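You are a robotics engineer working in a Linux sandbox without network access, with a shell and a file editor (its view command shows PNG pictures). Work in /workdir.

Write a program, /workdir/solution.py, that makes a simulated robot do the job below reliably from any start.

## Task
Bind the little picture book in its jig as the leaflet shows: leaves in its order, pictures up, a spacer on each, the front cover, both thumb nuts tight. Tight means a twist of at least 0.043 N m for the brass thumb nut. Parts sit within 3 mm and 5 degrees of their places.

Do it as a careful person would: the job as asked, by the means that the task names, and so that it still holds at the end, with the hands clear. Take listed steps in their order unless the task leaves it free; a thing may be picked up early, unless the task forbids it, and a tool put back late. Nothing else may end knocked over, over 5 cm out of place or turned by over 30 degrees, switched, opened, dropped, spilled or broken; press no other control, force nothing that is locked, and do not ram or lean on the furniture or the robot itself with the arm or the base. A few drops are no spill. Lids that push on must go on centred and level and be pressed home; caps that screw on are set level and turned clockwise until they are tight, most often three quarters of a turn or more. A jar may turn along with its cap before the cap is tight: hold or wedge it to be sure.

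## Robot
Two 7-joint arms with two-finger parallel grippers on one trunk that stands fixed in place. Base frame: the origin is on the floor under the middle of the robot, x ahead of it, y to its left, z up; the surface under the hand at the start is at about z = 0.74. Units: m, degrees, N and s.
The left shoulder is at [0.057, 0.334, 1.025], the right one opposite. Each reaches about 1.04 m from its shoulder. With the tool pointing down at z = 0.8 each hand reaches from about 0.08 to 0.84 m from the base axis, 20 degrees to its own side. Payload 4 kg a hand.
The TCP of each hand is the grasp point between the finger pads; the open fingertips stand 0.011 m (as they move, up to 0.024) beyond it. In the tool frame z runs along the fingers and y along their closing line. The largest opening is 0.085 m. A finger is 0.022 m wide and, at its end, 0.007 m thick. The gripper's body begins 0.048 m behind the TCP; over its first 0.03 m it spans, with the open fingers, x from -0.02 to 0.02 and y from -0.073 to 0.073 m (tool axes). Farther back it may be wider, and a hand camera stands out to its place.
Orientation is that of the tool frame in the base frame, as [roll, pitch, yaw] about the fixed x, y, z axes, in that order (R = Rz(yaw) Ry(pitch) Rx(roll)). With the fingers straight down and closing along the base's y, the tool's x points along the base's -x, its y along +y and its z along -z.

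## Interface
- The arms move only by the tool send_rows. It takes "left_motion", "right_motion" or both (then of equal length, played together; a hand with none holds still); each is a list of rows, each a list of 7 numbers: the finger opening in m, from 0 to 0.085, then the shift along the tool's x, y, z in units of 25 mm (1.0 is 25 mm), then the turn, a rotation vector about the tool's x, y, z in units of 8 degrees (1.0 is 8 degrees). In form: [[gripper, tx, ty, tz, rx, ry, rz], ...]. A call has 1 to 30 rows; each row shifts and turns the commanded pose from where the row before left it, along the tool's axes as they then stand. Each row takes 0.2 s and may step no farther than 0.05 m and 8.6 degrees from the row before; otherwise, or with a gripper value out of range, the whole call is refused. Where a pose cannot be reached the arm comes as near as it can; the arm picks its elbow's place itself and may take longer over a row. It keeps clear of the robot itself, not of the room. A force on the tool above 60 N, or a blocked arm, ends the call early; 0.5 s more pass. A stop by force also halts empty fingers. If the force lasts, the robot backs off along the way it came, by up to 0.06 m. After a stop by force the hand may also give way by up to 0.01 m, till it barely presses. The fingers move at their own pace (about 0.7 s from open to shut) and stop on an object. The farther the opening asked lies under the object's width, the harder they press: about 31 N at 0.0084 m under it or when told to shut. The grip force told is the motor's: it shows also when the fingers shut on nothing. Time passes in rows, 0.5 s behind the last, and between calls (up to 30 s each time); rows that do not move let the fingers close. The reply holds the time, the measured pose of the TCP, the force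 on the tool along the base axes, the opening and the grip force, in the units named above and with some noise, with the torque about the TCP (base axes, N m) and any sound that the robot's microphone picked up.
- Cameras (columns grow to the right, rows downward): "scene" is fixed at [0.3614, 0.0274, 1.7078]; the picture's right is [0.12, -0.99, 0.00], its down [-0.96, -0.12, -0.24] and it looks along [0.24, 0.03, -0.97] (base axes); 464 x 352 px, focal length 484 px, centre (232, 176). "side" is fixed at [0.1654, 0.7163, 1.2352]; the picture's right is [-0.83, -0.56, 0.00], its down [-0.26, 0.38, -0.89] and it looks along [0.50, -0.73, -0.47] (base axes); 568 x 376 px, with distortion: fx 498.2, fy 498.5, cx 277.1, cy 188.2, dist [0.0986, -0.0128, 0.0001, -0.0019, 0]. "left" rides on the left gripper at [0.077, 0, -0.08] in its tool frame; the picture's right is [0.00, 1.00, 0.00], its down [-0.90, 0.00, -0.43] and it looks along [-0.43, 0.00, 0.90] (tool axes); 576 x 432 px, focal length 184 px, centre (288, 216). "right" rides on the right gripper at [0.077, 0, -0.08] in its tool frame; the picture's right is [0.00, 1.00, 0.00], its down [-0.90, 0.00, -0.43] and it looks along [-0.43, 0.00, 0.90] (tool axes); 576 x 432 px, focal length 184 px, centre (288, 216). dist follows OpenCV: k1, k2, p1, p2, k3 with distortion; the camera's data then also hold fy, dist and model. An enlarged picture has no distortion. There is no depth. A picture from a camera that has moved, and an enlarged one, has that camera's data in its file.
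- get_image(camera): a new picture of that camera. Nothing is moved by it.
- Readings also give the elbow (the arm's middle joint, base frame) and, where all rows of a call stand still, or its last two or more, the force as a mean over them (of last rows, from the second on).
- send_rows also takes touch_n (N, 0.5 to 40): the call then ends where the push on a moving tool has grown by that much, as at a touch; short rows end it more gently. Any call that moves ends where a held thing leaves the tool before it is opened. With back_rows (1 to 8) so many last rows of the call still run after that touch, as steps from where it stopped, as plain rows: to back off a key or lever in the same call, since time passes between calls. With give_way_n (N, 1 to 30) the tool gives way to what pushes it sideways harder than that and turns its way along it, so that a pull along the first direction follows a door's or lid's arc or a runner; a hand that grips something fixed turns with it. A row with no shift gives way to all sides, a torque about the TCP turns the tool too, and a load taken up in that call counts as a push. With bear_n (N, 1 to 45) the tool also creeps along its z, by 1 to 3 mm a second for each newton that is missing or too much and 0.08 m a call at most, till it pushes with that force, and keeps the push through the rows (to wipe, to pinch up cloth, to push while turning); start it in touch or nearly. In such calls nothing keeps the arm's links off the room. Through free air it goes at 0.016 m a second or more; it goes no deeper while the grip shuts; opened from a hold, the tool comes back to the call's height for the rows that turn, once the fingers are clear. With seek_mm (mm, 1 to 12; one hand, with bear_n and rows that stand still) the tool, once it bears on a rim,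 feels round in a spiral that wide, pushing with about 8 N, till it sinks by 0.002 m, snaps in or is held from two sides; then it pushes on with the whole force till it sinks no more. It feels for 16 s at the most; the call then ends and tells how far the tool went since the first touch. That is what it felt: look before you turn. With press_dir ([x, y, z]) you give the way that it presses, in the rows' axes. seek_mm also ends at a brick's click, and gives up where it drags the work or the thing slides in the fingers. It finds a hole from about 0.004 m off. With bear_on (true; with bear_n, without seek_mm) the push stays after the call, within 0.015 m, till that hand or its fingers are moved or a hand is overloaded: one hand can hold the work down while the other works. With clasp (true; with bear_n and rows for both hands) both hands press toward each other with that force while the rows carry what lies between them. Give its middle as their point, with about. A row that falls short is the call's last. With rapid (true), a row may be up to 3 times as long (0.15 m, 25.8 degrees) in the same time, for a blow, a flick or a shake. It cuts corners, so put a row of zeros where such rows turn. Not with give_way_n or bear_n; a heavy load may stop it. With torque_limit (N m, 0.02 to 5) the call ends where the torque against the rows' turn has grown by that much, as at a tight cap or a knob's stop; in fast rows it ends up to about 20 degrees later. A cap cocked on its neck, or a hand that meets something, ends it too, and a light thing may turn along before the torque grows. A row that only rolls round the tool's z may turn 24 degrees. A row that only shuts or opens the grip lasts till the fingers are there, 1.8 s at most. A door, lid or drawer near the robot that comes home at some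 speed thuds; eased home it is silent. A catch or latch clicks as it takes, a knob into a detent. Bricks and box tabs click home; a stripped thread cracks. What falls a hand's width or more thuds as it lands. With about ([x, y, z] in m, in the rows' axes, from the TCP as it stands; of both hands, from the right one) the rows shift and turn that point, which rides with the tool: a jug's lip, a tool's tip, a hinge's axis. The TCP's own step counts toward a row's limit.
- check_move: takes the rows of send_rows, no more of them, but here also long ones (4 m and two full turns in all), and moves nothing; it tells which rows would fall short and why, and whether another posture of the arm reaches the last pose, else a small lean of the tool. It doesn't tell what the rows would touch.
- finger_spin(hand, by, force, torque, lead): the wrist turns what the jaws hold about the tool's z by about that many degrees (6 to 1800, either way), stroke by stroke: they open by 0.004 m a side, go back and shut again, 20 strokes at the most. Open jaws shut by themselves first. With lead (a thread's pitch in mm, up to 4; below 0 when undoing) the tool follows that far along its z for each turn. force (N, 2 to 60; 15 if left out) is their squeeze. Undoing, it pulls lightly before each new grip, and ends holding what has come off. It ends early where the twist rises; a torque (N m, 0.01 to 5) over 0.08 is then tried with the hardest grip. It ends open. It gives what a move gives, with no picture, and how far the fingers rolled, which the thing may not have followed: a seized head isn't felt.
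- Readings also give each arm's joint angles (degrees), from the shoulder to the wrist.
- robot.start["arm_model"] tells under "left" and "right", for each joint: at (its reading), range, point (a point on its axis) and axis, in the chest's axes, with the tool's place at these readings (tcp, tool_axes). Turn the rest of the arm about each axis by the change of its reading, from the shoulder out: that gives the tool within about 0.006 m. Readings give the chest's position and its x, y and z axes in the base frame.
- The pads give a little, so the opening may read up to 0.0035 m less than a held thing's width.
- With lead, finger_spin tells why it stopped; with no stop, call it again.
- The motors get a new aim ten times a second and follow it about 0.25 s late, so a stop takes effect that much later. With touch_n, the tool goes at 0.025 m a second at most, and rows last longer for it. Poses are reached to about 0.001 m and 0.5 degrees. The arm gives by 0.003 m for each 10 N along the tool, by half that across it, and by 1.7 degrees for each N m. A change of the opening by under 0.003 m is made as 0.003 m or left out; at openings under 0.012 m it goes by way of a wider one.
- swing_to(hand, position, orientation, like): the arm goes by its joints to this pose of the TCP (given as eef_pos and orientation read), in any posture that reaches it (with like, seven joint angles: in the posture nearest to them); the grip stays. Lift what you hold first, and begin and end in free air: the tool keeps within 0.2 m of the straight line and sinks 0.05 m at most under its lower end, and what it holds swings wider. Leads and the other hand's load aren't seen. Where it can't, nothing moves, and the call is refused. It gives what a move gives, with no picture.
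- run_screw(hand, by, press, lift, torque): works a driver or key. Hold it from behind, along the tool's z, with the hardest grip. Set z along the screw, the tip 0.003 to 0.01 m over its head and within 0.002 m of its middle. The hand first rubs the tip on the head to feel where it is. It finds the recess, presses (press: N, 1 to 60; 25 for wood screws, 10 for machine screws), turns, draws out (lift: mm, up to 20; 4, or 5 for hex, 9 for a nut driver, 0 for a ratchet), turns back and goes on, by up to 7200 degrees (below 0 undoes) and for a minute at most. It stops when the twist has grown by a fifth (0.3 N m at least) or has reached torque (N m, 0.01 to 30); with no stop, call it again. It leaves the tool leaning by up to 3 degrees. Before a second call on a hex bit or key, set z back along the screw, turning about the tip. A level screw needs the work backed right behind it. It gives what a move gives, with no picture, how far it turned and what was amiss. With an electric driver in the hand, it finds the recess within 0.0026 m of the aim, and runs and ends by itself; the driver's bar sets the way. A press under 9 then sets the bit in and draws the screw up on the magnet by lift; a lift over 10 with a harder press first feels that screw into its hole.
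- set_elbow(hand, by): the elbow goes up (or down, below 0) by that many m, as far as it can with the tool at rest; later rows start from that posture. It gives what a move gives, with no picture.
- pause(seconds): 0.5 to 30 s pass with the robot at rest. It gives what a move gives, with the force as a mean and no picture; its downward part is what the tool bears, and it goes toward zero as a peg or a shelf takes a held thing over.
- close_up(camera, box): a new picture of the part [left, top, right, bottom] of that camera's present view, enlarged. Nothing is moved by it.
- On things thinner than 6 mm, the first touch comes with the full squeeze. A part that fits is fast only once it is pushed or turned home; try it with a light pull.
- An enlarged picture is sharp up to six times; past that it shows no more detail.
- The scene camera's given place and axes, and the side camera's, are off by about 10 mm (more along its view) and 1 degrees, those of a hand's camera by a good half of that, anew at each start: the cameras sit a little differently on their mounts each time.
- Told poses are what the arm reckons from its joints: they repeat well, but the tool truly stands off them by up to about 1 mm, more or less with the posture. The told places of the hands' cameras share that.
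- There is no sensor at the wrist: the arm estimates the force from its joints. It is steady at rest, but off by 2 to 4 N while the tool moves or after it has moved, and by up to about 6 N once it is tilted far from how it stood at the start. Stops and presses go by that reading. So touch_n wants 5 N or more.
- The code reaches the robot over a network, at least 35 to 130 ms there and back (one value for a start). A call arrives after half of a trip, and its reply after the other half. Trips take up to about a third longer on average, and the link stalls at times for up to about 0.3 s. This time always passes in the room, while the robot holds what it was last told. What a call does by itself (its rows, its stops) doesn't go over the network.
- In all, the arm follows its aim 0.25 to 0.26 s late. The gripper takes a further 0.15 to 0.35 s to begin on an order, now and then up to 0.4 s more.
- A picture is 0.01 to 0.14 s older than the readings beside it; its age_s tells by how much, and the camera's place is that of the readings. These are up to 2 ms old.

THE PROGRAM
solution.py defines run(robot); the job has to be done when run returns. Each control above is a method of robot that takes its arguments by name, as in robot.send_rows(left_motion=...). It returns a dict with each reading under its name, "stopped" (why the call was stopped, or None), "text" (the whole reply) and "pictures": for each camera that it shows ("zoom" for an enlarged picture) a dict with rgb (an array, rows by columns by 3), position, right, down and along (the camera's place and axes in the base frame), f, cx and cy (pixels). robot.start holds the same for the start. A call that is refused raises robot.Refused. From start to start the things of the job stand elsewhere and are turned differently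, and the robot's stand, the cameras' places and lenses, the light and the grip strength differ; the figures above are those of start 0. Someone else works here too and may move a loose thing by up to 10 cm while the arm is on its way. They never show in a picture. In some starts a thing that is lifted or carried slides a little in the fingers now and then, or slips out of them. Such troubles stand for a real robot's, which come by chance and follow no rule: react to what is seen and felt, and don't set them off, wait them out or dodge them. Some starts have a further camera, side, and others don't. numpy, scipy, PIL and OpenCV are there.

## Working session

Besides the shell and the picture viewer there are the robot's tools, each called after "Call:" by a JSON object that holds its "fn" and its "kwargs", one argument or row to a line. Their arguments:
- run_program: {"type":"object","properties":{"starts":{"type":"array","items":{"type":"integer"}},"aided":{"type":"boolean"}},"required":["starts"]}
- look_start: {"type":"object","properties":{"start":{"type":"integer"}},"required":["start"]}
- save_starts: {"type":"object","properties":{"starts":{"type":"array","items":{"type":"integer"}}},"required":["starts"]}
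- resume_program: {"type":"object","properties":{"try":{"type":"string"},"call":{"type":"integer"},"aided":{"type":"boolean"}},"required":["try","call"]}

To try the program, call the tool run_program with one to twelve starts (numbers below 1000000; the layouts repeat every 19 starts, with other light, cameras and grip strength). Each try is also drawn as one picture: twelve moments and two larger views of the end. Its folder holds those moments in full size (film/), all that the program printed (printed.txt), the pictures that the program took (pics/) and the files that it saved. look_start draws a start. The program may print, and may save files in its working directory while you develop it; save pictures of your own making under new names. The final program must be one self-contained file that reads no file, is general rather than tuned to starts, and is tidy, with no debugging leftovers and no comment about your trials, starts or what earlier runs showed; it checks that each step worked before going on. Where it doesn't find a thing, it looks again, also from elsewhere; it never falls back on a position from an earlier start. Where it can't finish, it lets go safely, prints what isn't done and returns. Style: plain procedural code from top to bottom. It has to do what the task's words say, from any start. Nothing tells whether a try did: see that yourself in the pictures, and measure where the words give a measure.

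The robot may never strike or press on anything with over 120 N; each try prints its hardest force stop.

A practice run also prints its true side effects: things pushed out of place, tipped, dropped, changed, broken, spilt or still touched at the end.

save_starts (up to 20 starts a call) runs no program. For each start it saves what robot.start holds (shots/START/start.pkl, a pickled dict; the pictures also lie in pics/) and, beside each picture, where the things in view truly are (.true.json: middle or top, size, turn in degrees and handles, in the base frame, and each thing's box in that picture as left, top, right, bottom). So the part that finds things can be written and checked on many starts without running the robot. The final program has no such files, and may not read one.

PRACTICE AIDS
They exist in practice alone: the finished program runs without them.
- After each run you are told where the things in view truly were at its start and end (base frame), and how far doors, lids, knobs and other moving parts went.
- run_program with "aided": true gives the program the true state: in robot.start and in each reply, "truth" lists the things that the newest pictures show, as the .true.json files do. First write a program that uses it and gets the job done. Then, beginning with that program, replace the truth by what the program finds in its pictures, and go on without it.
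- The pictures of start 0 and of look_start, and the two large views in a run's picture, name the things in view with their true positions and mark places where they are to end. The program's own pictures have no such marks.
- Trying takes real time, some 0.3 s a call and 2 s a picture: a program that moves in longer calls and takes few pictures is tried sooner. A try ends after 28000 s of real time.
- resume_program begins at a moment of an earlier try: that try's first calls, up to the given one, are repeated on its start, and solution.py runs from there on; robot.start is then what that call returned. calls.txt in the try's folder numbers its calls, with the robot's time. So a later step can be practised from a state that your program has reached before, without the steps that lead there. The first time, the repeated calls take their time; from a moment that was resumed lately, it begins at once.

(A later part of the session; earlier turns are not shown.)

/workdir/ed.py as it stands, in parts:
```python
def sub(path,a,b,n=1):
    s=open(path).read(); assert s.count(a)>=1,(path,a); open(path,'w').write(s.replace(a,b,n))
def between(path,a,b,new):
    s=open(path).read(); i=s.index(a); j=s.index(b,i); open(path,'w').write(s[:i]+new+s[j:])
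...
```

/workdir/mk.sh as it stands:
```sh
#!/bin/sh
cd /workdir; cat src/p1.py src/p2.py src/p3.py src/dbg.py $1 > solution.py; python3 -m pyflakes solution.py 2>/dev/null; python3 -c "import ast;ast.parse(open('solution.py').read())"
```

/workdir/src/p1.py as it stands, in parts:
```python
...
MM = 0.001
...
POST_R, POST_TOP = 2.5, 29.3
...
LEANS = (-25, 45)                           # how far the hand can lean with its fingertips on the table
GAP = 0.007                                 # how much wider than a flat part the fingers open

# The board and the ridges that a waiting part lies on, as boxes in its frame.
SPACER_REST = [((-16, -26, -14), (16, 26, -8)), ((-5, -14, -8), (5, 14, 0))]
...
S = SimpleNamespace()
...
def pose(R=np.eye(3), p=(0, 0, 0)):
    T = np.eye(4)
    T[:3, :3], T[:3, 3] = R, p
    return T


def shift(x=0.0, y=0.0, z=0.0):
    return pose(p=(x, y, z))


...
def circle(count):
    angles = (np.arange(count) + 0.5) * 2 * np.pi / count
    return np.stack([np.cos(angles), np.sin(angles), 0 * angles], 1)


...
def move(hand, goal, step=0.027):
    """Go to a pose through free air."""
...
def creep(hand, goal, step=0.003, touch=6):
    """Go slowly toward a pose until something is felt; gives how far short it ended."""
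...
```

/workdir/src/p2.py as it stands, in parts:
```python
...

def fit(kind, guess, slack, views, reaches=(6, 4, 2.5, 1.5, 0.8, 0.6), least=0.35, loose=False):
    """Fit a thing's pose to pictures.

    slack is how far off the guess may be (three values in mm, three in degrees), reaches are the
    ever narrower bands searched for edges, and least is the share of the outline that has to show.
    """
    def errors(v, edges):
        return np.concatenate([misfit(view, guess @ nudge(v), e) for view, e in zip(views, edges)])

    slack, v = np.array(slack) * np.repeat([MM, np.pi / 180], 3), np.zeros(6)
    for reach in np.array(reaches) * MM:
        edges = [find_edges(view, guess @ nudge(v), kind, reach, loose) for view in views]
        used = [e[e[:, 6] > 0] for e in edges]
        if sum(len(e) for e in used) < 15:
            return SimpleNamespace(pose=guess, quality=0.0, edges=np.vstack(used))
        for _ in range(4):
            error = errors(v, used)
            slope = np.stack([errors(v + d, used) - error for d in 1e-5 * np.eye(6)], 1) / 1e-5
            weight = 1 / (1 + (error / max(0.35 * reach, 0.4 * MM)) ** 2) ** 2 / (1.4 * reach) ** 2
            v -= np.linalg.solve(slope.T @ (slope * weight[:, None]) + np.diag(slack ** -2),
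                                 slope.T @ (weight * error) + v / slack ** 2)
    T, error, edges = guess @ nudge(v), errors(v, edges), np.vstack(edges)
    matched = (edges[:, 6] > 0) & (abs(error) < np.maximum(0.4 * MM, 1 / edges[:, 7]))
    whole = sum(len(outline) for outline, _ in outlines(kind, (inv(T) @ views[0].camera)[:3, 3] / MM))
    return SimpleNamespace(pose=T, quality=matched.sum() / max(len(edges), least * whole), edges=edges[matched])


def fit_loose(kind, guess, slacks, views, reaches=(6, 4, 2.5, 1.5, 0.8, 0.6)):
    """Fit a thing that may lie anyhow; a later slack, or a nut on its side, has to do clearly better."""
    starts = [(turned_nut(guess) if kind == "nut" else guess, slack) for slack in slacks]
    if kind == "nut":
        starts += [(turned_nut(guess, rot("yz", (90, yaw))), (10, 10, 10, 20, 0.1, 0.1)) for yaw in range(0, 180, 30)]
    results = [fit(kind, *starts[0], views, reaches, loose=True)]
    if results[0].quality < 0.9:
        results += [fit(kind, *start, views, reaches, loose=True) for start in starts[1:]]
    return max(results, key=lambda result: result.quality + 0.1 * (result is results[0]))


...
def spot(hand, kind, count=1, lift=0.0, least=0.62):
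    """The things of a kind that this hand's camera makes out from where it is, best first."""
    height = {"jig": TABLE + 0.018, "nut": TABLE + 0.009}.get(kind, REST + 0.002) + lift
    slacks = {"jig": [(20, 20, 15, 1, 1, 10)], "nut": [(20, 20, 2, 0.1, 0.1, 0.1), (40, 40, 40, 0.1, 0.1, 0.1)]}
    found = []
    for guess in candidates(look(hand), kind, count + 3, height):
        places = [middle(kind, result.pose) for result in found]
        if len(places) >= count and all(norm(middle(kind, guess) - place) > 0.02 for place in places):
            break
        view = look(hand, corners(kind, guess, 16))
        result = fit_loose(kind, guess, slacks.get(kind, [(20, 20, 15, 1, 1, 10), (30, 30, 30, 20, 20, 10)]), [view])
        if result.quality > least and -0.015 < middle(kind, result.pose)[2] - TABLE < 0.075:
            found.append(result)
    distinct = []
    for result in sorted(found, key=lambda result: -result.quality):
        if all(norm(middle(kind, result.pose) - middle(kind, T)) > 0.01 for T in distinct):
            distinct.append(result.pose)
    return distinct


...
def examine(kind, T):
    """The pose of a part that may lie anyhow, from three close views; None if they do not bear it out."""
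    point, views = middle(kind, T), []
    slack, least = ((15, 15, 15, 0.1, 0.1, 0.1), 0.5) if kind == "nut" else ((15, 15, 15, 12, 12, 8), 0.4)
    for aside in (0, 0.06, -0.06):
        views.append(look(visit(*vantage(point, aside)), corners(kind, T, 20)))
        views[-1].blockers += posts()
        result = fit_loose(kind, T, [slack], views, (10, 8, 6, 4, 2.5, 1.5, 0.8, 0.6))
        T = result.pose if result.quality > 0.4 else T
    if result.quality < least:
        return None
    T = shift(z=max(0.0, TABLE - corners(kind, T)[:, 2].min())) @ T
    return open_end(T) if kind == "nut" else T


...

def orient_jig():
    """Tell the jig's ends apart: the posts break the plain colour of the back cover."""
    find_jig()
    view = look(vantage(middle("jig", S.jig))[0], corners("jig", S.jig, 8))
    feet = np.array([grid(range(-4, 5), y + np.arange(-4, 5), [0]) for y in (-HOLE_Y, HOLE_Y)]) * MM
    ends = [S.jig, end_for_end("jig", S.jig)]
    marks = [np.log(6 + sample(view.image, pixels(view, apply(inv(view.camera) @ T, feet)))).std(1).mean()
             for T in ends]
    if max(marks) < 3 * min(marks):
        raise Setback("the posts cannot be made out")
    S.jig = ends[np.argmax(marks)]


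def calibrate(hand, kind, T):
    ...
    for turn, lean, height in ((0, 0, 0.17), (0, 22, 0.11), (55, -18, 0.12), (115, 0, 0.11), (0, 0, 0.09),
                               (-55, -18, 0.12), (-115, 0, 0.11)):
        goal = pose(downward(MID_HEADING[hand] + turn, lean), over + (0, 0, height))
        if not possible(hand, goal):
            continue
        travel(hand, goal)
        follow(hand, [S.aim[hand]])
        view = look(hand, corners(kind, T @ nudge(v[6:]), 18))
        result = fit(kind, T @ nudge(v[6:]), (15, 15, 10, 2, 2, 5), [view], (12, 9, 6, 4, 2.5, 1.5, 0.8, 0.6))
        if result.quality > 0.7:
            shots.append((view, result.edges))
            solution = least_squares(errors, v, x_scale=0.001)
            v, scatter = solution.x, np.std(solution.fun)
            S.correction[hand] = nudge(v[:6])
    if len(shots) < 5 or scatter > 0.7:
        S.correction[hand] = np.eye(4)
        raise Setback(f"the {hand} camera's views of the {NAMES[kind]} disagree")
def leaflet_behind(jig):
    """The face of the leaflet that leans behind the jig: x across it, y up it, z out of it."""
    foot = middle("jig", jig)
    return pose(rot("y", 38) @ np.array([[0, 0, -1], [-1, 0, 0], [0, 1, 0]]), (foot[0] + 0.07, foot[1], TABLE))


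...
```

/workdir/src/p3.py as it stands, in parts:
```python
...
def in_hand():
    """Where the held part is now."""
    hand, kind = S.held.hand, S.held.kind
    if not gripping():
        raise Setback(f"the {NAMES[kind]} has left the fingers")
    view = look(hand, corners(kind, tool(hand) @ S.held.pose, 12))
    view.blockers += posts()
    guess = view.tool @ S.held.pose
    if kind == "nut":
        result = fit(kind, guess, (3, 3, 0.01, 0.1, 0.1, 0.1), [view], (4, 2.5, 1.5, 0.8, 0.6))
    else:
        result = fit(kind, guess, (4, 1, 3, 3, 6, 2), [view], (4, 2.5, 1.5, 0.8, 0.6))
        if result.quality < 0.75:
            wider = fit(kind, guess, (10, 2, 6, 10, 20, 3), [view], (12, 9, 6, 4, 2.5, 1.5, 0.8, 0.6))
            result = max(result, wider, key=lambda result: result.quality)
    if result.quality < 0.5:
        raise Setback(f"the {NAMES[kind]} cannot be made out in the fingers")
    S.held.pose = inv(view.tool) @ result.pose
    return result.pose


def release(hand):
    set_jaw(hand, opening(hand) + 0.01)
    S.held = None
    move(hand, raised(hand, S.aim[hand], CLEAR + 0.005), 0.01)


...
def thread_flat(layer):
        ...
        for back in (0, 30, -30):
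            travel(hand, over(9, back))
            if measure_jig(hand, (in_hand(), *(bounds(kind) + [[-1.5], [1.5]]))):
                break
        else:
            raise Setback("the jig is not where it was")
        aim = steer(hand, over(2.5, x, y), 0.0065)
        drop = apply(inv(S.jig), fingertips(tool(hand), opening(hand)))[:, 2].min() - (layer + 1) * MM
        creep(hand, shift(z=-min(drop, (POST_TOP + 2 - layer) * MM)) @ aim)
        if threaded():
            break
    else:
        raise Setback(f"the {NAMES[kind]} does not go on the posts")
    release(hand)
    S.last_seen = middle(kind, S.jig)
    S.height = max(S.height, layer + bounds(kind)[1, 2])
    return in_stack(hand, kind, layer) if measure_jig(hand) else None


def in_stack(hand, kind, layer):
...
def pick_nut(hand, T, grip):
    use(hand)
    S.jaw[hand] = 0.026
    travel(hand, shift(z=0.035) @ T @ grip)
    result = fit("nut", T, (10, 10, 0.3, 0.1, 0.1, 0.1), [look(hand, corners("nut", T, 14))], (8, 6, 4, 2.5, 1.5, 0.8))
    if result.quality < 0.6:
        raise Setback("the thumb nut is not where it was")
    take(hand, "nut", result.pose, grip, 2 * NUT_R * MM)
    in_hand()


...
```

```bash
cd /workdir && cat > /tmp/e.py <<'EOF'
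exec(open('/workdir/ed.py').read())
sub(p1,'''GAP = 0.007                                 # how much wider than a flat part the fingers open
''','''GAP = 0.007                                 # how much wider than a flat part the fingers open
BANDS = (12, 9, 6, 4, 2.5, 1.5, 0.8, 0.6)   # the ever narrower bands that a fit searches for edges
''')
sub(p2,'views, reaches=(6, 4, 2.5, 1.5, 0.8, 0.6), least','views, widest=6, least')
sub(p2,'''reaches are the
    ever narrower bands searched for edges,''','''widest is the
    first band searched for edges,''')
sub(p2,'for reach in np.array(reaches) * MM:','for reach in np.array(BANDS[BANDS.index(widest):]) * MM:')
sub(p2,'views, reaches=(6, 4, 2.5, 1.5, 0.8, 0.6)):','views, widest):')
sub(p2,'views, reaches, loose','views, widest, loose',2)
sub(p2,'views, (10, 8, 6, 4, 2.5, 1.5, 0.8, 0.6))','views, widest=9)')
sub(p2,'[view], (12, 9, 6, 4, 2.5, 1.5, 0.8, 0.6))','[view], widest=12)')
sub(p3,'[view], (12, 9, 6, 4, 2.5, 1.5, 0.8, 0.6))','[view], widest=12)')
sub(p3,', (4, 2.5, 1.5, 0.8, 0.6))',', widest=4)',3)
sub(p3,', (8, 6, 4, 2.5, 1.5, 0.8))',', widest=9)')
between(p2,'''    slacks = {"jig": [(20''','''    found = []
    for guess in candidates''','''    slacks = {"jig": [(20, 20, 15, 1, 1, 10)], "nut": [(20, 20, 2, 0.1, 0.1, 0.1), (40, 40, 40, 0.1, 0.1, 0.1)]}
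    slacks = slacks.get(kind, [(20, 20, 15, 1, 1, 10), (30, 30, 30, 20, 20, 10)])
''')
sub(p2,'''fit_loose(kind, guess, slacks.get(kind, [(20, 20, 15, 1, 1, 10), (30, 30, 30, 20, 20, 10)]), [view])''','''fit_loose(kind, guess, slacks, [view], widest=12 if kind == "jig" else 6)''')
sub(p3,'''        creep(hand, shift(z=-min(drop, (POST_TOP + 2 - layer) * MM)) @ aim)
''','''        aim = shift(z=-min(drop, (POST_TOP + 2 - layer) * MM)) @ aim
        short = creep(hand, aim)
''')
sub(p3,'''does not go on the posts")
    release(hand)
''','''does not go on the posts")
    for aside in circle(4)[[0, 2, 1, 3]] * 0.8 * MM:
        if short > 0.002:       # a hole has caught on the shoulder below the thread
            move(hand, shift(z=short + 0.0015) @ pose(p=aside) @ aim, 0.003)
            short = creep(hand, pose(p=aside) @ aim, 0.002)
    release(hand)
''')
sub(p3,'''    orient_jig()
    return order''','''    orient_jig()
    S.leaflet[0, 3] = leaflet_behind(S.jig)[0, 3]
    return order''')
EOF
python3 /tmp/e.py; ./mk.sh; grep -n "reaches" src/p*.py; grep -n "\*a)\|,a,\|,a)" src/dbg.py | head
```

```text
8:def log(*a): builtins.print('%6.1f #%d'%(S.reading['time_s'],S.robot._n if isinstance(S.robot._n,int) else 0),*a,file=_lf)
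9:def print(*a): log('PRINT',*a); builtins.print('#%d'%S.robot._n,*[str(x)[:130] for x in a])
25:        pickle.dump(([_pack(v) for v in views],kind,guess,slack,a,r.pose),open('fits/%03d.pkl'%_cnt[0],'wb'))
58:        if before: before(*a)
60:        if after: after(r,*a)
64:def _st(*a): save_state('s%d'%_step[0]); log('STEP',*a); _step[0]+=1
```

Call:
{"fn": "run_program", "kwargs": {
  "starts": [112,113,114,115,116,117,118,119,120,121,124,129]
}}

```text
start 112: the program ran to its end; ended at 1067 s after 604 calls; force stops 0; side effects: none; picture: runs/040_start112/film.png
truly, at the start (base frame, m): blue picture leaf middle [0.56, 0.132, 0.756], turned -13.0 degrees; card spacer middle [0.515, 0.054, 0.755], turned -104.0 degrees; pink picture leaf middle [0.597, -0.224, 0.756], turned -5.0 degrees; card spacer middle [0.505, 0.012, 0.755], turned -104.0 degrees; green picture leaf middle [0.597, 0.287, 0.756], turned -13.0 degrees; card spacer middle [0.494, -0.031, 0.755], turned -104.0 degrees; yellow picture leaf middle [0.578, 0.209, 0.756], turned -13.0 degrees; card spacer middle [0.483, -0.074, 0.755], turned -104.0 degrees; front cover middle [0.604, -0.145, 0.756], turned -5.0 degrees; brass thumb nut middle [0.492, -0.168, 0.746], turned -136.0 degrees; brass thumb nut middle [0.441, -0.186, 0.746], turned -136.0 degrees; long leaf rest middle [0.578, 0.209, 0.747], turned -103.0 degrees; blue pen barrel middle [0.468, -0.423, 0.794], turned -90.0 degrees; red pen barrel middle [0.51, -0.423, 0.794], turned -90.0 degrees; purple pen barrel middle [0.552, -0.423, 0.794], turned -90.0 degrees; short leaf rest middle [0.6, -0.184, 0.747], turned -95.0 degrees
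truly, at the end (base frame, m): blue picture leaf middle [0.612, -0.01, 0.764], turned -89.0 degrees; card spacer middle [0.611, 0.037, 0.778], turned -89.0 degrees; pink picture leaf middle [0.611, -0.01, 0.769], turned -90.0 degrees; card spacer middle [0.611, 0.037, 0.769], turned -90.0 degrees; green picture leaf middle [0.612, -0.01, 0.773], turned -89.0 degrees; card spacer middle [0.611, 0.037, 0.765], turned -89.0 degrees; yellow picture leaf middle [0.612, -0.01, 0.777], turned -89.0 degrees; card spacer middle [0.611, 0.037, 0.774], turned -89.0 degrees; front cover middle [0.612, -0.01, 0.782], turned -89.0 degrees; brass thumb nut middle [0.631, 0.037, 0.79], turned -83.0 degrees; brass thumb nut middle [0.591, 0.037, 0.79], turned -11.0 degrees; blue pen barrel middle [0.468, -0.423, 0.794], turned -90.0 degrees; red pen refill middle [0.468, -0.469, 0.806], turned -90.0 degrees; red pen barrel middle [0.51, -0.423, 0.794], turned -90.0 degrees; black pen refill middle [0.51, -0.469, 0.806], turned -90.0 degrees; blue tape gun middle [0.429, 0.489, 0.769], turned 10.0 degrees
#432 Setback: the right hand was stopped: stopped in row 3 (right hand): the held thing left the tool; the commanded pose is now the me
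#603 The book is bound and both thumb nuts are tight.

start 113: the program ran to its end; ended at 887 s after 487 calls; force stops 0; side effects: none; picture: runs/040_start113/film.png
truly, at the start (base frame, m): blue picture leaf middle [0.578, 0.176, 0.756], turned 6.0 degrees; card spacer middle [0.465, 0.177, 0.755], turned -96.0 degrees; pink picture leaf middle [0.6, -0.172, 0.756], turned 6.0 degrees; card spacer middle [0.461, 0.134, 0.755], turned -96.0 degrees; green picture leaf middle [0.56, 0.335, 0.756], turned 6.0 degrees; card spacer middle [0.456, 0.09, 0.755], turned -96.0 degrees; yellow picture leaf middle [0.569, 0.255, 0.756], turned 6.0 degrees; card spacer middle [0.452, 0.046, 0.755], turned -96.0 degrees; front cover middle [0.593, -0.092, 0.756], turned 6.0 degrees; brass thumb nut middle [0.449, -0.004, 0.746], turned 71.0 degrees; brass thumb nut middle [0.488, -0.155, 0.746], turned 65.0 degrees; spacer rest middle [0.459, 0.112, 0.747], turned -96.0 degrees; short leaf rest middle [0.596, -0.132, 0.747], turned -84.0 degrees; blue pen barrel middle [0.468, -0.373, 0.794], turned -90.0 degrees; red pen barrel middle [0.51, -0.373, 0.794], turned -90.0 degrees; long leaf rest middle [0.569, 0.255, 0.747], turned -84.0 degrees
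truly, at the end (base frame, m): blue picture leaf middle [0.611, 0.041, 0.764], turned -90.0 degrees; card spacer middle [0.611, 0.088, 0.765], turned -90.0 degrees; pink picture leaf middle [0.611, 0.041, 0.769], turned -90.0 degrees; card spacer middle [0.611, 0.088, 0.774], turned -90.0 degrees; green picture leaf middle [0.61, 0.041, 0.773], turned -90.0 degrees; card spacer middle [0.61, 0.089, 0.778], turned -90.0 degrees; yellow picture leaf middle [0.611, 0.042, 0.777], turned -90.0 degrees; card spacer middle [0.61, 0.088, 0.769], turned -90.0 degrees; front cover middle [0.611, 0.042, 0.782], turned -90.0 degrees; brass thumb nut middle [0.59, 0.088, 0.79], turned 114.0 degrees; brass thumb nut middle [0.63, 0.088, 0.79], turned 109.0 degrees; red pen refill middle [0.468, -0.419, 0.806], turned -90.0 degrees; blue pen barrel middle [0.468, -0.373, 0.794], turned -90.0 degrees; black pen refill middle [0.51, -0.419, 0.806], turned -90.0 degrees; red pen barrel middle [0.51, -0.373, 0.794], turned -90.0 degrees; green pen refill middle [0.552, -0.419, 0.806], turned -90.0 degrees
#486 The book is bound and both thumb nuts are tight.

start 114: the program ran to its end; ended at 931 s after 488 calls; force stops 0; side effects: none; picture: runs/040_start114/film.png
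truly, at the start (base frame, m): blue picture leaf middle [0.604, 0.179, 0.756], turned 2.0 degrees; card spacer middle [0.52, 0.11, 0.755], turned -76.0 degrees; pink picture leaf middle [0.637, -0.179, 0.756], turned -3.0 degrees; card spacer middle [0.531, 0.068, 0.755], turned -76.0 degrees; green picture leaf middle [0.598, 0.339, 0.756], turned 2.0 degrees; card spacer middle [0.542, 0.025, 0.755], turned -76.0 degrees; yellow picture leaf middle [0.601, 0.259, 0.756], turned 2.0 degrees; card spacer middle [0.553, -0.018, 0.755], turned -76.0 degrees; front cover middle [0.642, -0.099, 0.756], turned -3.0 degrees; brass thumb nut middle [0.553, -0.082, 0.746], turned 14.0 degrees; brass thumb nut middle [0.483, -0.136, 0.746], turned 113.0 degrees; short leaf rest middle [0.64, -0.139, 0.747], turned -93.0 degrees; long leaf rest middle [0.601, 0.259, 0.747], turned -88.0 degrees; blue pen barrel middle [0.518, -0.373, 0.794], turned -90.0 degrees; red pen barrel middle [0.56, -0.373, 0.794], turned -90.0 degrees; spacer rest middle [0.537, 0.046, 0.747], turned -76.0 degrees
truly, at the end (base frame, m): blue picture leaf middle [0.66, 0.04, 0.764], turned -90.0 degrees; card spacer middle [0.66, 0.087, 0.774], turned -90.0 degrees; pink picture leaf middle [0.661, 0.04, 0.769], turned -90.0 degrees; card spacer middle [0.661, 0.087, 0.778], turned -90.0 degrees; green picture leaf middle [0.661, 0.041, 0.773], turned -90.0 degrees; card spacer middle [0.661, 0.088, 0.769], turned -91.0 degrees; yellow picture leaf middle [0.66, 0.041, 0.777], turned -91.0 degrees; card spacer middle [0.661, 0.088, 0.765], turned -90.0 degrees; front cover middle [0.661, 0.04, 0.782], turned -90.0 degrees; brass thumb nut middle [0.641, 0.088, 0.79], turned 57.0 degrees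; brass thumb nut middle [0.681, 0.088, 0.79], turned 156.0 degrees; red pen refill middle [0.518, -0.419, 0.806], turned -90.0 degrees; blue pen barrel middle [0.518, -0.373, 0.794], turned -90.0 degrees; black pen refill middle [0.56, -0.419, 0.806], turned -90.0 degrees; red pen barrel middle [0.56, -0.373, 0.794], turned -90.0 degrees; blue tape gun middle [0.479, 0.539, 0.769], turned 10.0 degrees
#487 The book is bound and both thumb nuts are tight.

start 115: the program ran to its end; ended at 2967 s after 3967 calls; force stops 0; side effects: mini back was pushed out of place; picture: runs/040_start115/film.png
truly, at the start (base frame, m): blue picture leaf middle [0.585, 0.235, 0.756], turned 8.0 degrees; card spacer middle [0.448, 0.195, 0.755], turned -83.0 degrees; pink picture leaf middle [0.596, -0.129, 0.756], turned 7.0 degrees; card spacer middle [0.454, 0.151, 0.755], turned -83.0 degrees; green picture leaf middle [0.564, 0.394, 0.756], turned 8.0 degrees; card spacer middle [0.459, 0.108, 0.755], turned -83.0 degrees; yellow picture leaf middle [0.575, 0.314, 0.756], turned 8.0 degrees; card spacer middle [0.464, 0.064, 0.755], turned -83.0 degrees; front cover middle [0.586, -0.05, 0.756], turned 7.0 degrees; brass thumb nut middle [0.443, 0.013, 0.746], turned -157.0 degrees; brass thumb nut middle [0.442, -0.117, 0.746], turned 93.0 degrees; long leaf rest middle [0.575, 0.314, 0.747], turned -82.0 degrees; spacer rest middle [0.456, 0.13, 0.747], turned -83.0 degrees; short leaf rest middle [0.591, -0.09, 0.747], turned -83.0 degrees; blue pen barrel middle [0.468, -0.323, 0.794], turned -90.0 degrees; back cover middle [0.61, 0.09, 0.775], turned -90.0 degrees
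truly, at the end (base frame, m): blue picture leaf middle [0.615, 0.09, 0.76], turned -90.0 degrees; card spacer middle [0.615, 0.137, 0.761], turned -90.0 degrees; pink picture leaf middle [0.661, 0.09, 0.759], turned -90.0 degrees; card spacer middle [0.454, 0.151, 0.755], turned -83.0 degrees; green picture leaf middle [0.564, 0.394, 0.756], turned 8.0 degrees; card spacer middle [0.459, 0.108, 0.755], turned -83.0 degrees; yellow picture leaf middle [0.575, 0.314, 0.756], turned 8.0 degrees; card spacer middle [0.464, 0.064, 0.755], turned -83.0 degrees; front cover middle [0.586, -0.05, 0.756], turned 7.0 degrees; brass thumb nut middle [0.443, 0.013, 0.746], turned -157.0 degrees; brass thumb nut middle [0.442, -0.117, 0.746], turned 93.0 degrees; red pen refill middle [0.468, -0.369, 0.806], turned -90.0 degrees; blue pen barrel middle [0.468, -0.323, 0.794], turned -90.0 degrees; black pen refill middle [0.51, -0.369, 0.806], turned -90.0 degrees; red pen barrel middle [0.51, -0.323, 0.794], turned -90.0 degrees; green pen refill middle [0.552, -0.369, 0.806], turned -90.0 degrees
#1515 Setback: there is no room for the fingers beside the pink leaf
#1733 Setback: there is no room for the fingers beside the pink leaf
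#1786 Setback: the fingers missed the pink leaf
#1833 Setback: there is no room for the fingers beside the pink leaf
#1877 Setback: there is no room for the fingers beside the pink leaf
#2044 Setback: there is no room for the fingers beside the pink leaf
#2108 Setback: there is no room for the fingers beside the pink leaf
#2398 Setback: the pink leaf is nowhere to be seen
#2660 Setback: the pink leaf is nowhere to be seen
#2921 Setback: the pink leaf is nowhere to be seen
#3181 Setback: the pink leaf is nowhere to be seen
#3443 Setback: the pink leaf is nowhere to be seen
#3703 Setback: the pink leaf is nowhere to be seen
#3965 Setback: the pink leaf is nowhere to be seen
#3968 Not finished: the leaves and spacers, the front cover, the thumb nuts (the pink leaf could not be put in its place).

start 116: the program ran to its end; ended at 952 s after 507 calls; force stops 0; side effects: none; picture: runs/040_start116/film.png
truly, at the start (base frame, m): blue picture leaf middle [0.648, 0.128, 0.756], turned 18.0 degrees; card spacer middle [0.539, 0.058, 0.755], turned -90.0 degrees; pink picture leaf middle [0.655, -0.213, 0.756], turned 4.0 degrees; card spacer middle [0.539, 0.014, 0.755], turned -90.0 degrees; green picture leaf middle [0.599, 0.28, 0.756], turned 18.0 degrees; card spacer middle [0.539, -0.03, 0.755], turned -90.0 degrees; yellow picture leaf middle [0.623, 0.204, 0.756], turned 18.0 degrees; card spacer middle [0.538, -0.074, 0.755], turned -90.0 degrees; front cover middle [0.65, -0.133, 0.756], turned 4.0 degrees; brass thumb nut middle [0.48, -0.073, 0.746], turned -90.0 degrees; brass thumb nut middle [0.649, -0.271, 0.746], turned 79.0 degrees; blue pen barrel middle [0.518, -0.423, 0.794], turned -90.0 degrees; red pen barrel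 middle [0.56, -0.423, 0.794], turned -90.0 degrees; purple pen barrel middle [0.602, -0.423, 0.794], turned -90.0 degrees; short leaf rest middle [0.653, -0.173, 0.747], turned -86.0 degrees; red pen refill middle [0.518, -0.469, 0.806], turned -90.0 degrees
truly, at the end (base frame, m): blue picture leaf middle [0.662, -0.011, 0.764], turned -88.0 degrees; card spacer middle [0.66, 0.036, 0.778], turned -88.0 degrees; pink picture leaf middle [0.662, -0.011, 0.769], turned -88.0 degrees; card spacer middle [0.659, 0.036, 0.769], turned -88.0 degrees; green picture leaf middle [0.662, -0.011, 0.773], turned -88.0 degrees; card spacer middle [0.659, 0.036, 0.765], turned -88.0 degrees; yellow picture leaf middle [0.661, -0.011, 0.777], turned -88.0 degrees; card spacer middle [0.659, 0.036, 0.774], turned -88.0 degrees; front cover middle [0.662, -0.011, 0.782], turned -88.0 degrees; brass thumb nut middle [0.639, 0.036, 0.79], turned -38.0 degrees; brass thumb nut middle [0.679, 0.037, 0.79], turned 114.0 degrees; blue pen barrel middle [0.518, -0.423, 0.794], turned -90.0 degrees; red pen refill middle [0.518, -0.469, 0.806], turned -90.0 degrees; blue tape gun middle [0.479, 0.489, 0.769], turned 10.0 degrees; red pen barrel middle [0.56, -0.423, 0.794], turned -90.0 degrees; black pen refill middle [0.56, -0.469, 0.806], turned -90.0 degrees
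#506 The book is bound and both thumb nuts are tight.

start 117: the program ran to its end; ended at 1018 s after 595 calls; force stops 0; side effects: none; picture: runs/040_start117/film.png
truly, at the start (base frame, m): blue picture leaf middle [0.641, 0.069, 0.756], turned 9.0 degrees; card spacer middle [0.525, -0.011, 0.755], turned -97.0 degrees; pink picture leaf middle [0.711, -0.302, 0.756], turned -34.0 degrees; card spacer middle [0.52, -0.055, 0.755], turned -97.0 degrees; green picture leaf middle [0.615, 0.227, 0.756], turned 9.0 degrees; card spacer middle [0.515, -0.098, 0.755], turned -97.0 degrees; yellow picture leaf middle [0.628, 0.148, 0.756], turned 9.0 degrees; card spacer middle [0.51, -0.142, 0.755], turned -97.0 degrees; front cover middle [0.756, -0.236, 0.756], turned -34.0 degrees; brass thumb nut middle [0.603, -0.26, 0.746], turned 69.0 degrees; brass thumb nut middle [0.539, -0.206, 0.746], turned 82.0 degrees; red pen barrel middle [0.56, -0.473, 0.794], turned -90.0 degrees; blue pen barrel middle [0.518, -0.473, 0.794], turned -90.0 degrees; purple pen barrel middle [0.602, -0.473, 0.794], turned -90.0 degrees; black pen barrel middle [0.644, -0.473, 0.794], turned -90.0 degrees; black pen refill middle [0.56, -0.519, 0.806], turned -90.0 degrees
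truly, at the end (base frame, m): blue picture leaf middle [0.661, -0.06, 0.764], turned -89.0 degrees; card spacer middle [0.661, -0.013, 0.765], turned -89.0 degrees; pink picture leaf middle [0.662, -0.06, 0.769], turned -89.0 degrees; card spacer middle [0.66, -0.013, 0.769], turned -89.0 degrees; green picture leaf middle [0.663, -0.059, 0.773], turned -88.0 degrees; card spacer middle [0.661, -0.013, 0.774], turned -89.0 degrees; yellow picture leaf middle [0.661, -0.06, 0.777], turned -89.0 degrees; card spacer middle [0.661, -0.013, 0.778], turned -89.0 degrees; front cover middle [0.661, -0.06, 0.782], turned -89.0 degrees; brass thumb nut middle [0.68, -0.012, 0.79], turned 127.0 degrees; brass thumb nut middle [0.64, -0.013, 0.79], turned 136.0 degrees; blue pen barrel middle [0.518, -0.473, 0.794], turned -90.0 degrees; blue tape gun middle [0.479, 0.439, 0.769], turned 10.0 degrees; red pen refill middle [0.518, -0.519, 0.806], turned -90.0 degrees; red pen barrel middle [0.56, -0.473, 0.794], turned -90.0 degrees; black pen refill middle [0.56, -0.519, 0.806], turned -90.0 degrees
#594 The book is bound and both thumb nuts are tight.

start 118: the program ran to its end; ended at 1027 s after 615 calls; force stops 0; side effects: none; picture: runs/040_start118/film.png
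truly, at the start (base frame, m): blue picture leaf middle [0.605, 0.03, 0.756], turned -5.0 degrees; card spacer middle [0.518, -0.071, 0.755], turned -79.0 degrees; pink picture leaf middle [0.642, -0.378, 0.756], turned -8.0 degrees; card spacer middle [0.527, -0.114, 0.755], turned -79.0 degrees; green picture leaf middle [0.62, 0.189, 0.756], turned -5.0 degrees; card spacer middle [0.535, -0.157, 0.755], turned -79.0 degrees; yellow picture leaf middle [0.613, 0.109, 0.756], turned -5.0 degrees; card spacer middle [0.543, -0.2, 0.755], turned -79.0 degrees; front cover middle [0.653, -0.299, 0.756], turned -8.0 degrees; brass thumb nut middle [0.556, -0.244, 0.746], turned 89.0 degrees; brass thumb nut middle [0.489, -0.267, 0.746], turned 109.0 degrees; long leaf rest middle [0.613, 0.109, 0.747], turned -95.0 degrees; spacer rest middle [0.531, -0.136, 0.747], turned -79.0 degrees; short leaf rest middle [0.647, -0.339, 0.747], turned -98.0 degrees; blue pen barrel middle [0.518, -0.523, 0.794], turned -90.0 degrees; back cover middle [0.66, -0.11, 0.775], turned -90.0 degrees
truly, at the end (base frame, m): blue picture leaf middle [0.661, -0.109, 0.764], turned -89.0 degrees; card spacer middle [0.66, -0.062, 0.765], turned -90.0 degrees; pink picture leaf middle [0.66, -0.109, 0.769], turned -90.0 degrees; card spacer middle [0.659, -0.062, 0.774], turned -90.0 degrees; green picture leaf middle [0.66, -0.109, 0.773], turned -90.0 degrees; card spacer middle [0.661, -0.062, 0.769], turned -90.0 degrees; yellow picture leaf middle [0.66, -0.109, 0.777], turned -90.0 degrees; card spacer middle [0.66, -0.062, 0.778], turned -90.0 degrees; front cover middle [0.66, -0.109, 0.782], turned -90.0 degrees; brass thumb nut middle [0.68, -0.062, 0.79], turned 141.0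 degrees; brass thumb nut middle [0.64, -0.063, 0.79], turned 170.0 degrees; blue tape gun middle [0.479, 0.389, 0.769], turned 10.0 degrees; blue pen barrel middle [0.518, -0.523, 0.794], turned -90.0 degrees; red pen refill middle [0.518, -0.569, 0.806], turned -90.0 degrees; red pen barrel middle [0.56, -0.523, 0.794], turned -90.0 degrees; black pen refill middle [0.56, -0.569, 0.806], turned -90.0 degrees
truly, parts that move: brown carton right bottom flap turns from 90 (shut) to 0 (open) degrees: -0 at the start, -0 to -0 on the way, -0 at the end
#614 The book is bound and both thumb nuts are tight.

start 119: the program ran to its end; ended at 947 s after 513 calls; force stops 0; side effects: none; picture: runs/040_start119/film.png
truly, at the start (base frame, m): blue picture leaf middle [0.534, 0.143, 0.756], turned -4.0 degrees; card spacer middle [0.46, 0.027, 0.755], turned -69.0 degrees; pink picture leaf middle [0.6, -0.249, 0.756], turned -3.0 degrees; card spacer middle [0.476, -0.014, 0.755], turned -69.0 degrees; green picture leaf middle [0.544, 0.302, 0.756], turned -4.0 degrees; card spacer middle [0.493, -0.054, 0.755], turned -69.0 degrees; yellow picture leaf middle [0.539, 0.223, 0.756], turned -4.0 degrees; card spacer middle [0.509, -0.095, 0.755], turned -69.0 degrees; front cover middle [0.605, -0.169, 0.756], turned -3.0 degrees; brass thumb nut middle [0.488, -0.179, 0.746], turned 87.0 degrees; brass thumb nut middle [0.49, -0.267, 0.746], turned -156.0 degrees; short leaf rest middle [0.603, -0.209, 0.747], turned -93.0 degrees; red pen barrel middle [0.51, -0.423, 0.794], turned -90.0 degrees; blue pen barrel middle [0.468, -0.423, 0.794], turned -90.0 degrees; purple pen barrel middle [0.552, -0.423, 0.794], turned -90.0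 degrees; black pen barrel middle [0.594, -0.423, 0.794], turned -90.0 degrees
truly, at the end (base frame, m): blue picture leaf middle [0.612, -0.009, 0.764], turned -88.0 degrees; card spacer middle [0.611, 0.038, 0.774], turned -89.0 degrees; pink picture leaf middle [0.612, -0.009, 0.769], turned -88.0 degrees; card spacer middle [0.61, 0.038, 0.765], turned -88.0 degrees; green picture leaf middle [0.611, -0.009, 0.773], turned -89.0 degrees; card spacer middle [0.611, 0.038, 0.769], turned -88.0 degrees; yellow picture leaf middle [0.611, -0.009, 0.777], turned -89.0 degrees; card spacer middle [0.611, 0.038, 0.778], turned -88.0 degrees; front cover middle [0.612, -0.009, 0.782], turned -88.0 degrees; brass thumb nut middle [0.59, 0.037, 0.79], turned 135.0 degrees; brass thumb nut middle [0.63, 0.038, 0.79], turned -106.0 degrees; blue pen barrel middle [0.468, -0.423, 0.794], turned -90.0 degrees; red pen refill middle [0.468, -0.469, 0.806], turned -90.0 degrees; red pen barrel middle [0.51, -0.423, 0.794], turned -90.0 degrees; black pen refill middle [0.51, -0.469, 0.806], turned -90.0 degrees; blue tape gun middle [0.429, 0.489, 0.769], turned 10.0 degrees
#512 The book is bound and both thumb nuts are tight.

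start 120: the program ran to its end; ended at 940 s after 551 calls; force stops 0; side effects: none; picture: runs/040_start120/film.png
truly, at the start (base frame, m): blue picture leaf middle [0.609, 0.178, 0.756], turned -2.0 degrees; card spacer middle [0.461, 0.072, 0.755], turned -83.0 degrees; pink picture leaf middle [0.596, -0.197, 0.756], turned 3.0 degrees; card spacer middle [0.466, 0.028, 0.755], turned -83.0 degrees; green picture leaf middle [0.614, 0.338, 0.756], turned -2.0 degrees; card spacer middle [0.472, -0.015, 0.755], turned -83.0 degrees; yellow picture leaf middle [0.612, 0.258, 0.756], turned -2.0 degrees; card spacer middle [0.478, -0.059, 0.755], turned -83.0 degrees; front cover middle [0.593, -0.117, 0.756], turned 3.0 degrees; brass thumb nut middle [0.473, -0.124, 0.746], turned 81.0 degrees; brass thumb nut middle [0.424, -0.156, 0.746], turned 84.0 degrees; short leaf rest middle [0.594, -0.157, 0.747], turned -87.0 degrees; long leaf rest middle [0.612, 0.258, 0.747], turned -92.0 degrees; spacer rest middle [0.469, 0.007, 0.747], turned -83.0 degrees; red pen barrel middle [0.51, -0.373, 0.794], turned -90.0 degrees; back cover middle [0.61, 0.04, 0.775], turned -90.0 degrees
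truly, at the end (base frame, m): blue picture leaf middle [0.611, 0.04, 0.764], turned -90.0 degrees; card spacer middle [0.611, 0.087, 0.778], turned -89.0 degrees; pink picture leaf middle [0.611, 0.04, 0.769], turned -90.0 degrees; card spacer middle [0.611, 0.087, 0.774], turned -89.0 degrees; green picture leaf middle [0.611, 0.04, 0.773], turned -89.0 degrees; card spacer middle [0.611, 0.087, 0.765], turned -90.0 degrees; yellow picture leaf middle [0.612, 0.04, 0.777], turned -89.0 degrees; card spacer middle [0.611, 0.087, 0.77], turned -90.0 degrees; front cover middle [0.611, 0.04, 0.782], turned -89.0 degrees; brass thumb nut middle [0.59, 0.087, 0.79], turned 124.0 degrees; brass thumb nut middle [0.63, 0.087, 0.79], turned 128.0 degrees; red pen refill middle [0.468, -0.419, 0.806], turned -90.0 degrees; blue pen barrel middle [0.468, -0.373, 0.794], turned -90.0 degrees; black pen refill middle [0.51, -0.419, 0.806], turned -90.0 degrees; red pen barrel middle [0.51, -0.373, 0.794], turned -90.0 degrees; green pen refill middle [0.552, -0.419, 0.806], turned -90.0 degrees
#550 The book is bound and both thumb nuts are tight.

start 121: the program ran to its end; ended at 1076 s after 649 calls; force stops 0; side effects: none; picture: runs/040_start121/film.png
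truly, at the start (base frame, m): blue picture leaf middle [0.598, 0.086, 0.756], turned 8.0 degrees; card spacer middle [0.455, -0.03, 0.755], turned -70.0 degrees; pink picture leaf middle [0.598, -0.322, 0.756], turned -20.0 degrees; card spacer middle [0.47, -0.071, 0.755], turned -70.0 degrees; green picture leaf middle [0.575, 0.244, 0.756], turned 8.0 degrees; card spacer middle [0.485, -0.113, 0.755], turned -70.0 degrees; yellow picture leaf middle [0.586, 0.165, 0.756], turned 8.0 degrees; card spacer middle [0.5, -0.154, 0.755], turned -70.0 degrees; front cover middle [0.625, -0.247, 0.756], turned -20.0 degrees; brass thumb nut middle [0.449, -0.218, 0.746], turned 83.0 degrees; brass thumb nut middle [0.505, -0.288, 0.746], turned 84.0 degrees; long leaf rest middle [0.586, 0.165, 0.747], turned -82.0 degrees; blue pen barrel middle [0.468, -0.473, 0.794], turned -90.0 degrees; red pen barrel middle [0.51, -0.473, 0.794], turned -90.0 degrees; short leaf rest middle [0.611, -0.284, 0.747], turned -110.0 degrees; purple pen barrel middle [0.552, -0.473, 0.794], turned -90.0 degrees
truly, at the end (base frame, m): blue picture leaf middle [0.611, -0.059, 0.764], turned -90.0 degrees; card spacer middle [0.611, -0.013, 0.765], turned -90.0 degrees; pink picture leaf middle [0.61, -0.059, 0.769], turned -90.0 degrees; card spacer middle [0.611, -0.013, 0.769], turned -90.0 degrees; green picture leaf middle [0.611, -0.06, 0.773], turned -90.0 degrees; card spacer middle [0.61, -0.013, 0.774], turned -90.0 degrees; yellow picture leaf middle [0.611, -0.06, 0.777], turned -90.0 degrees; card spacer middle [0.61, -0.013, 0.778], turned -90.0 degrees; front cover middle [0.611, -0.06, 0.782], turned -90.0 degrees; brass thumb nut middle [0.59, -0.013, 0.79],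 turned 137.0 degrees; brass thumb nut middle [0.63, -0.013, 0.79], turned -177.0 degrees; blue pen barrel middle [0.468, -0.473, 0.794], turned -90.0 degrees; blue tape gun middle [0.429, 0.439, 0.769], turned 10.0 degrees; red pen refill middle [0.468, -0.519, 0.806], turned -90.0 degrees; red pen barrel middle [0.51, -0.473, 0.794], turned -90.0 degrees; black pen refill middle [0.51, -0.519, 0.806], turned -90.0 degrees
#413 Setback: the thumb nut is not where it was
#648 The book is bound and both thumb nuts are tight.

start 124: the program ran to its end; ended at 1137 s after 665 calls; force stops 0; side effects: none; picture: runs/040_start124/film.png
truly, at the start (base frame, m): blue picture leaf middle [0.7, 0.075, 0.756], turned 5.0 degrees; card spacer middle [0.583, 0.058, 0.755], turned -93.0 degrees; pink picture leaf middle [0.702, -0.286, 0.756], turned -2.0 degrees; card spacer middle [0.58, 0.014, 0.755], turned -93.0 degrees; green picture leaf middle [0.686, 0.235, 0.756], turned 5.0 degrees; card spacer middle [0.578, -0.03, 0.755], turned -93.0 degrees; yellow picture leaf middle [0.693, 0.155, 0.756], turned 5.0 degrees; card spacer middle [0.575, -0.074, 0.755], turned -93.0 degrees; front cover middle [0.705, -0.206, 0.756], turned -2.0 degrees; brass thumb nut middle [0.556, -0.116, 0.746], turned -55.0 degrees; brass thumb nut middle [0.572, -0.169, 0.746], turned 90.0 degrees; blue pen barrel middle [0.568, -0.473, 0.794], turned -90.0 degrees; red pen barrel middle [0.61, -0.473, 0.794], turned -90.0 degrees; short leaf rest middle [0.704, -0.246, 0.747], turned -92.0 degrees; purple pen barrel middle [0.652, -0.473, 0.794], turned -90.0 degrees; red pen refill middle [0.568, -0.519, 0.806], turned -90.0 degrees
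truly, at the end (base frame, m): blue picture leaf middle [0.711, -0.059, 0.764], turned -89.0 degrees; card spacer middle [0.709, -0.013, 0.778], turned -89.0 degrees; pink picture leaf middle [0.71, -0.059, 0.769], turned -89.0 degrees; card spacer middle [0.71, -0.013, 0.769], turned -89.0 degrees; green picture leaf middle [0.711, -0.06, 0.773], turned -89.0 degrees; card spacer middle [0.709, -0.013, 0.765], turned -88.0 degrees; yellow picture leaf middle [0.711, -0.059, 0.777], turned -88.0 degrees; card spacer middle [0.709, -0.013, 0.774], turned -89.0 degrees; front cover middle [0.71, -0.06, 0.782], turned -89.0 degrees; brass thumb nut middle [0.69, -0.013, 0.79], turned -2.0 degrees; brass thumb nut middle [0.73, -0.012, 0.79], turned 123.0 degrees; blue pen barrel middle [0.568, -0.473, 0.794], turned -90.0 degrees; blue tape gun middle [0.529, 0.439, 0.769], turned 10.0 degrees; red pen refill middle [0.568, -0.519, 0.806], turned -90.0 degrees; red pen barrel middle [0.61, -0.473, 0.794], turned -90.0 degrees; black pen refill middle [0.61, -0.519, 0.806], turned -90.0 degrees
#129 Setback: the left hand was stopped: stopped in row 8 (left hand): the held thing left the tool; the commanded pose is now the meas
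#664 The book is bound and both thumb nuts are tight.

start 129: the program ran to its end; ended at 2014 s after 1436 calls; force stops 0; side effects: mini back was pushed out of place; picture: runs/040_start129/film.png
truly, at the start (base frame, m): blue picture leaf middle [0.678, 0.086, 0.756], turned -11.0 degrees; card spacer middle [0.651, -0.002, 0.755], turned -88.0 degrees; pink picture leaf middle [0.754, -0.283, 0.756], turned 10.0 degrees; card spacer middle [0.653, -0.046, 0.755], turned -88.0 degrees; green picture leaf middle [0.71, 0.243, 0.756], turned -11.0 degrees; card spacer middle [0.654, -0.09, 0.755], turned -88.0 degrees; yellow picture leaf middle [0.694, 0.164, 0.756], turned -11.0 degrees; card spacer middle [0.656, -0.134, 0.755], turned -88.0 degrees; front cover middle [0.74, -0.204, 0.756], turned 10.0 degrees; brass thumb nut middle [0.592, -0.13, 0.746], turned -169.0 degrees; brass thumb nut middle [0.638, -0.241, 0.746], turned 115.0 degrees; blue pen barrel middle [0.618, -0.473, 0.794], turned -90.0 degrees; red pen barrel middle [0.66, -0.473, 0.794], turned -90.0 degrees; red pen refill middle [0.618, -0.519, 0.806], turned -90.0 degrees; purple pen barrel middle [0.702, -0.473, 0.794], turned -90.0 degrees; black pen refill middle [0.66, -0.519, 0.806], turned -90.0 degrees
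truly, at the end (base frame, m): blue picture leaf middle [0.703, 0.033, 0.758], turned 172.0 degrees; card spacer middle [0.749, 0.032, 0.773], turned 173.0 degrees; pink picture leaf middle [0.703, 0.035, 0.762], turned 172.0 degrees; card spacer middle [0.749, 0.03, 0.769], turned 173.0 degrees; green picture leaf middle [0.703, 0.036, 0.766], turned 172.0 degrees; card spacer middle [0.749, 0.027, 0.761], turned 172.0 degrees; yellow picture leaf middle [0.703, 0.038, 0.77], turned 172.0 degrees; card spacer middle [0.749, 0.029, 0.765], turned 173.0 degrees; front cover middle [0.703, 0.04, 0.774], turned 172.0 degrees; brass thumb nut middle [0.593, -0.131, 0.746], turned 65.0 degrees; brass thumb nut middle [0.747, 0.018, 0.792], turned 85.0 degrees; blue pen barrel middle [0.618, -0.473, 0.794], turned -90.0 degrees; blue tape gun middle [0.579, 0.439, 0.769], turned 10.0 degrees; red pen refill middle [0.618, -0.519, 0.806], turned -90.0 degrees; red pen barrel middle [0.66, -0.473, 0.794], turned -90.0 degrees; brown carton right bottom flap middle [0.46, 0.655, 0.744], turned to -0.0 degrees (shut 90.0, open 0.0)
truly, parts that move: brown carton right bottom flap turns from 90 (shut) to 0 (open) degrees: -0 at the start, -0 to -0 on the way, -0 at the end
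#596 Setback: the thumb nut does not get tight
#784 Setback: the thumb nut is not on its post
#1041 Setback: the thumb nut cannot be made out in the fingers
#1093 Setback: the thumb nut is not where it was
#1183 Setback: the thumb nut cannot be made out in the fingers
#1244 Setback: the thumb nut cannot be made out in the fingers
#1305 Setback: the thumb nut cannot be made out in the fingers
#1366 Setback: the thumb nut cannot be made out in the fingers
#1428 Setback: the thumb nut cannot be made out in the fingers
#1437 Not finished: the thumb nuts (a thumb nut could not be screwed on).
```

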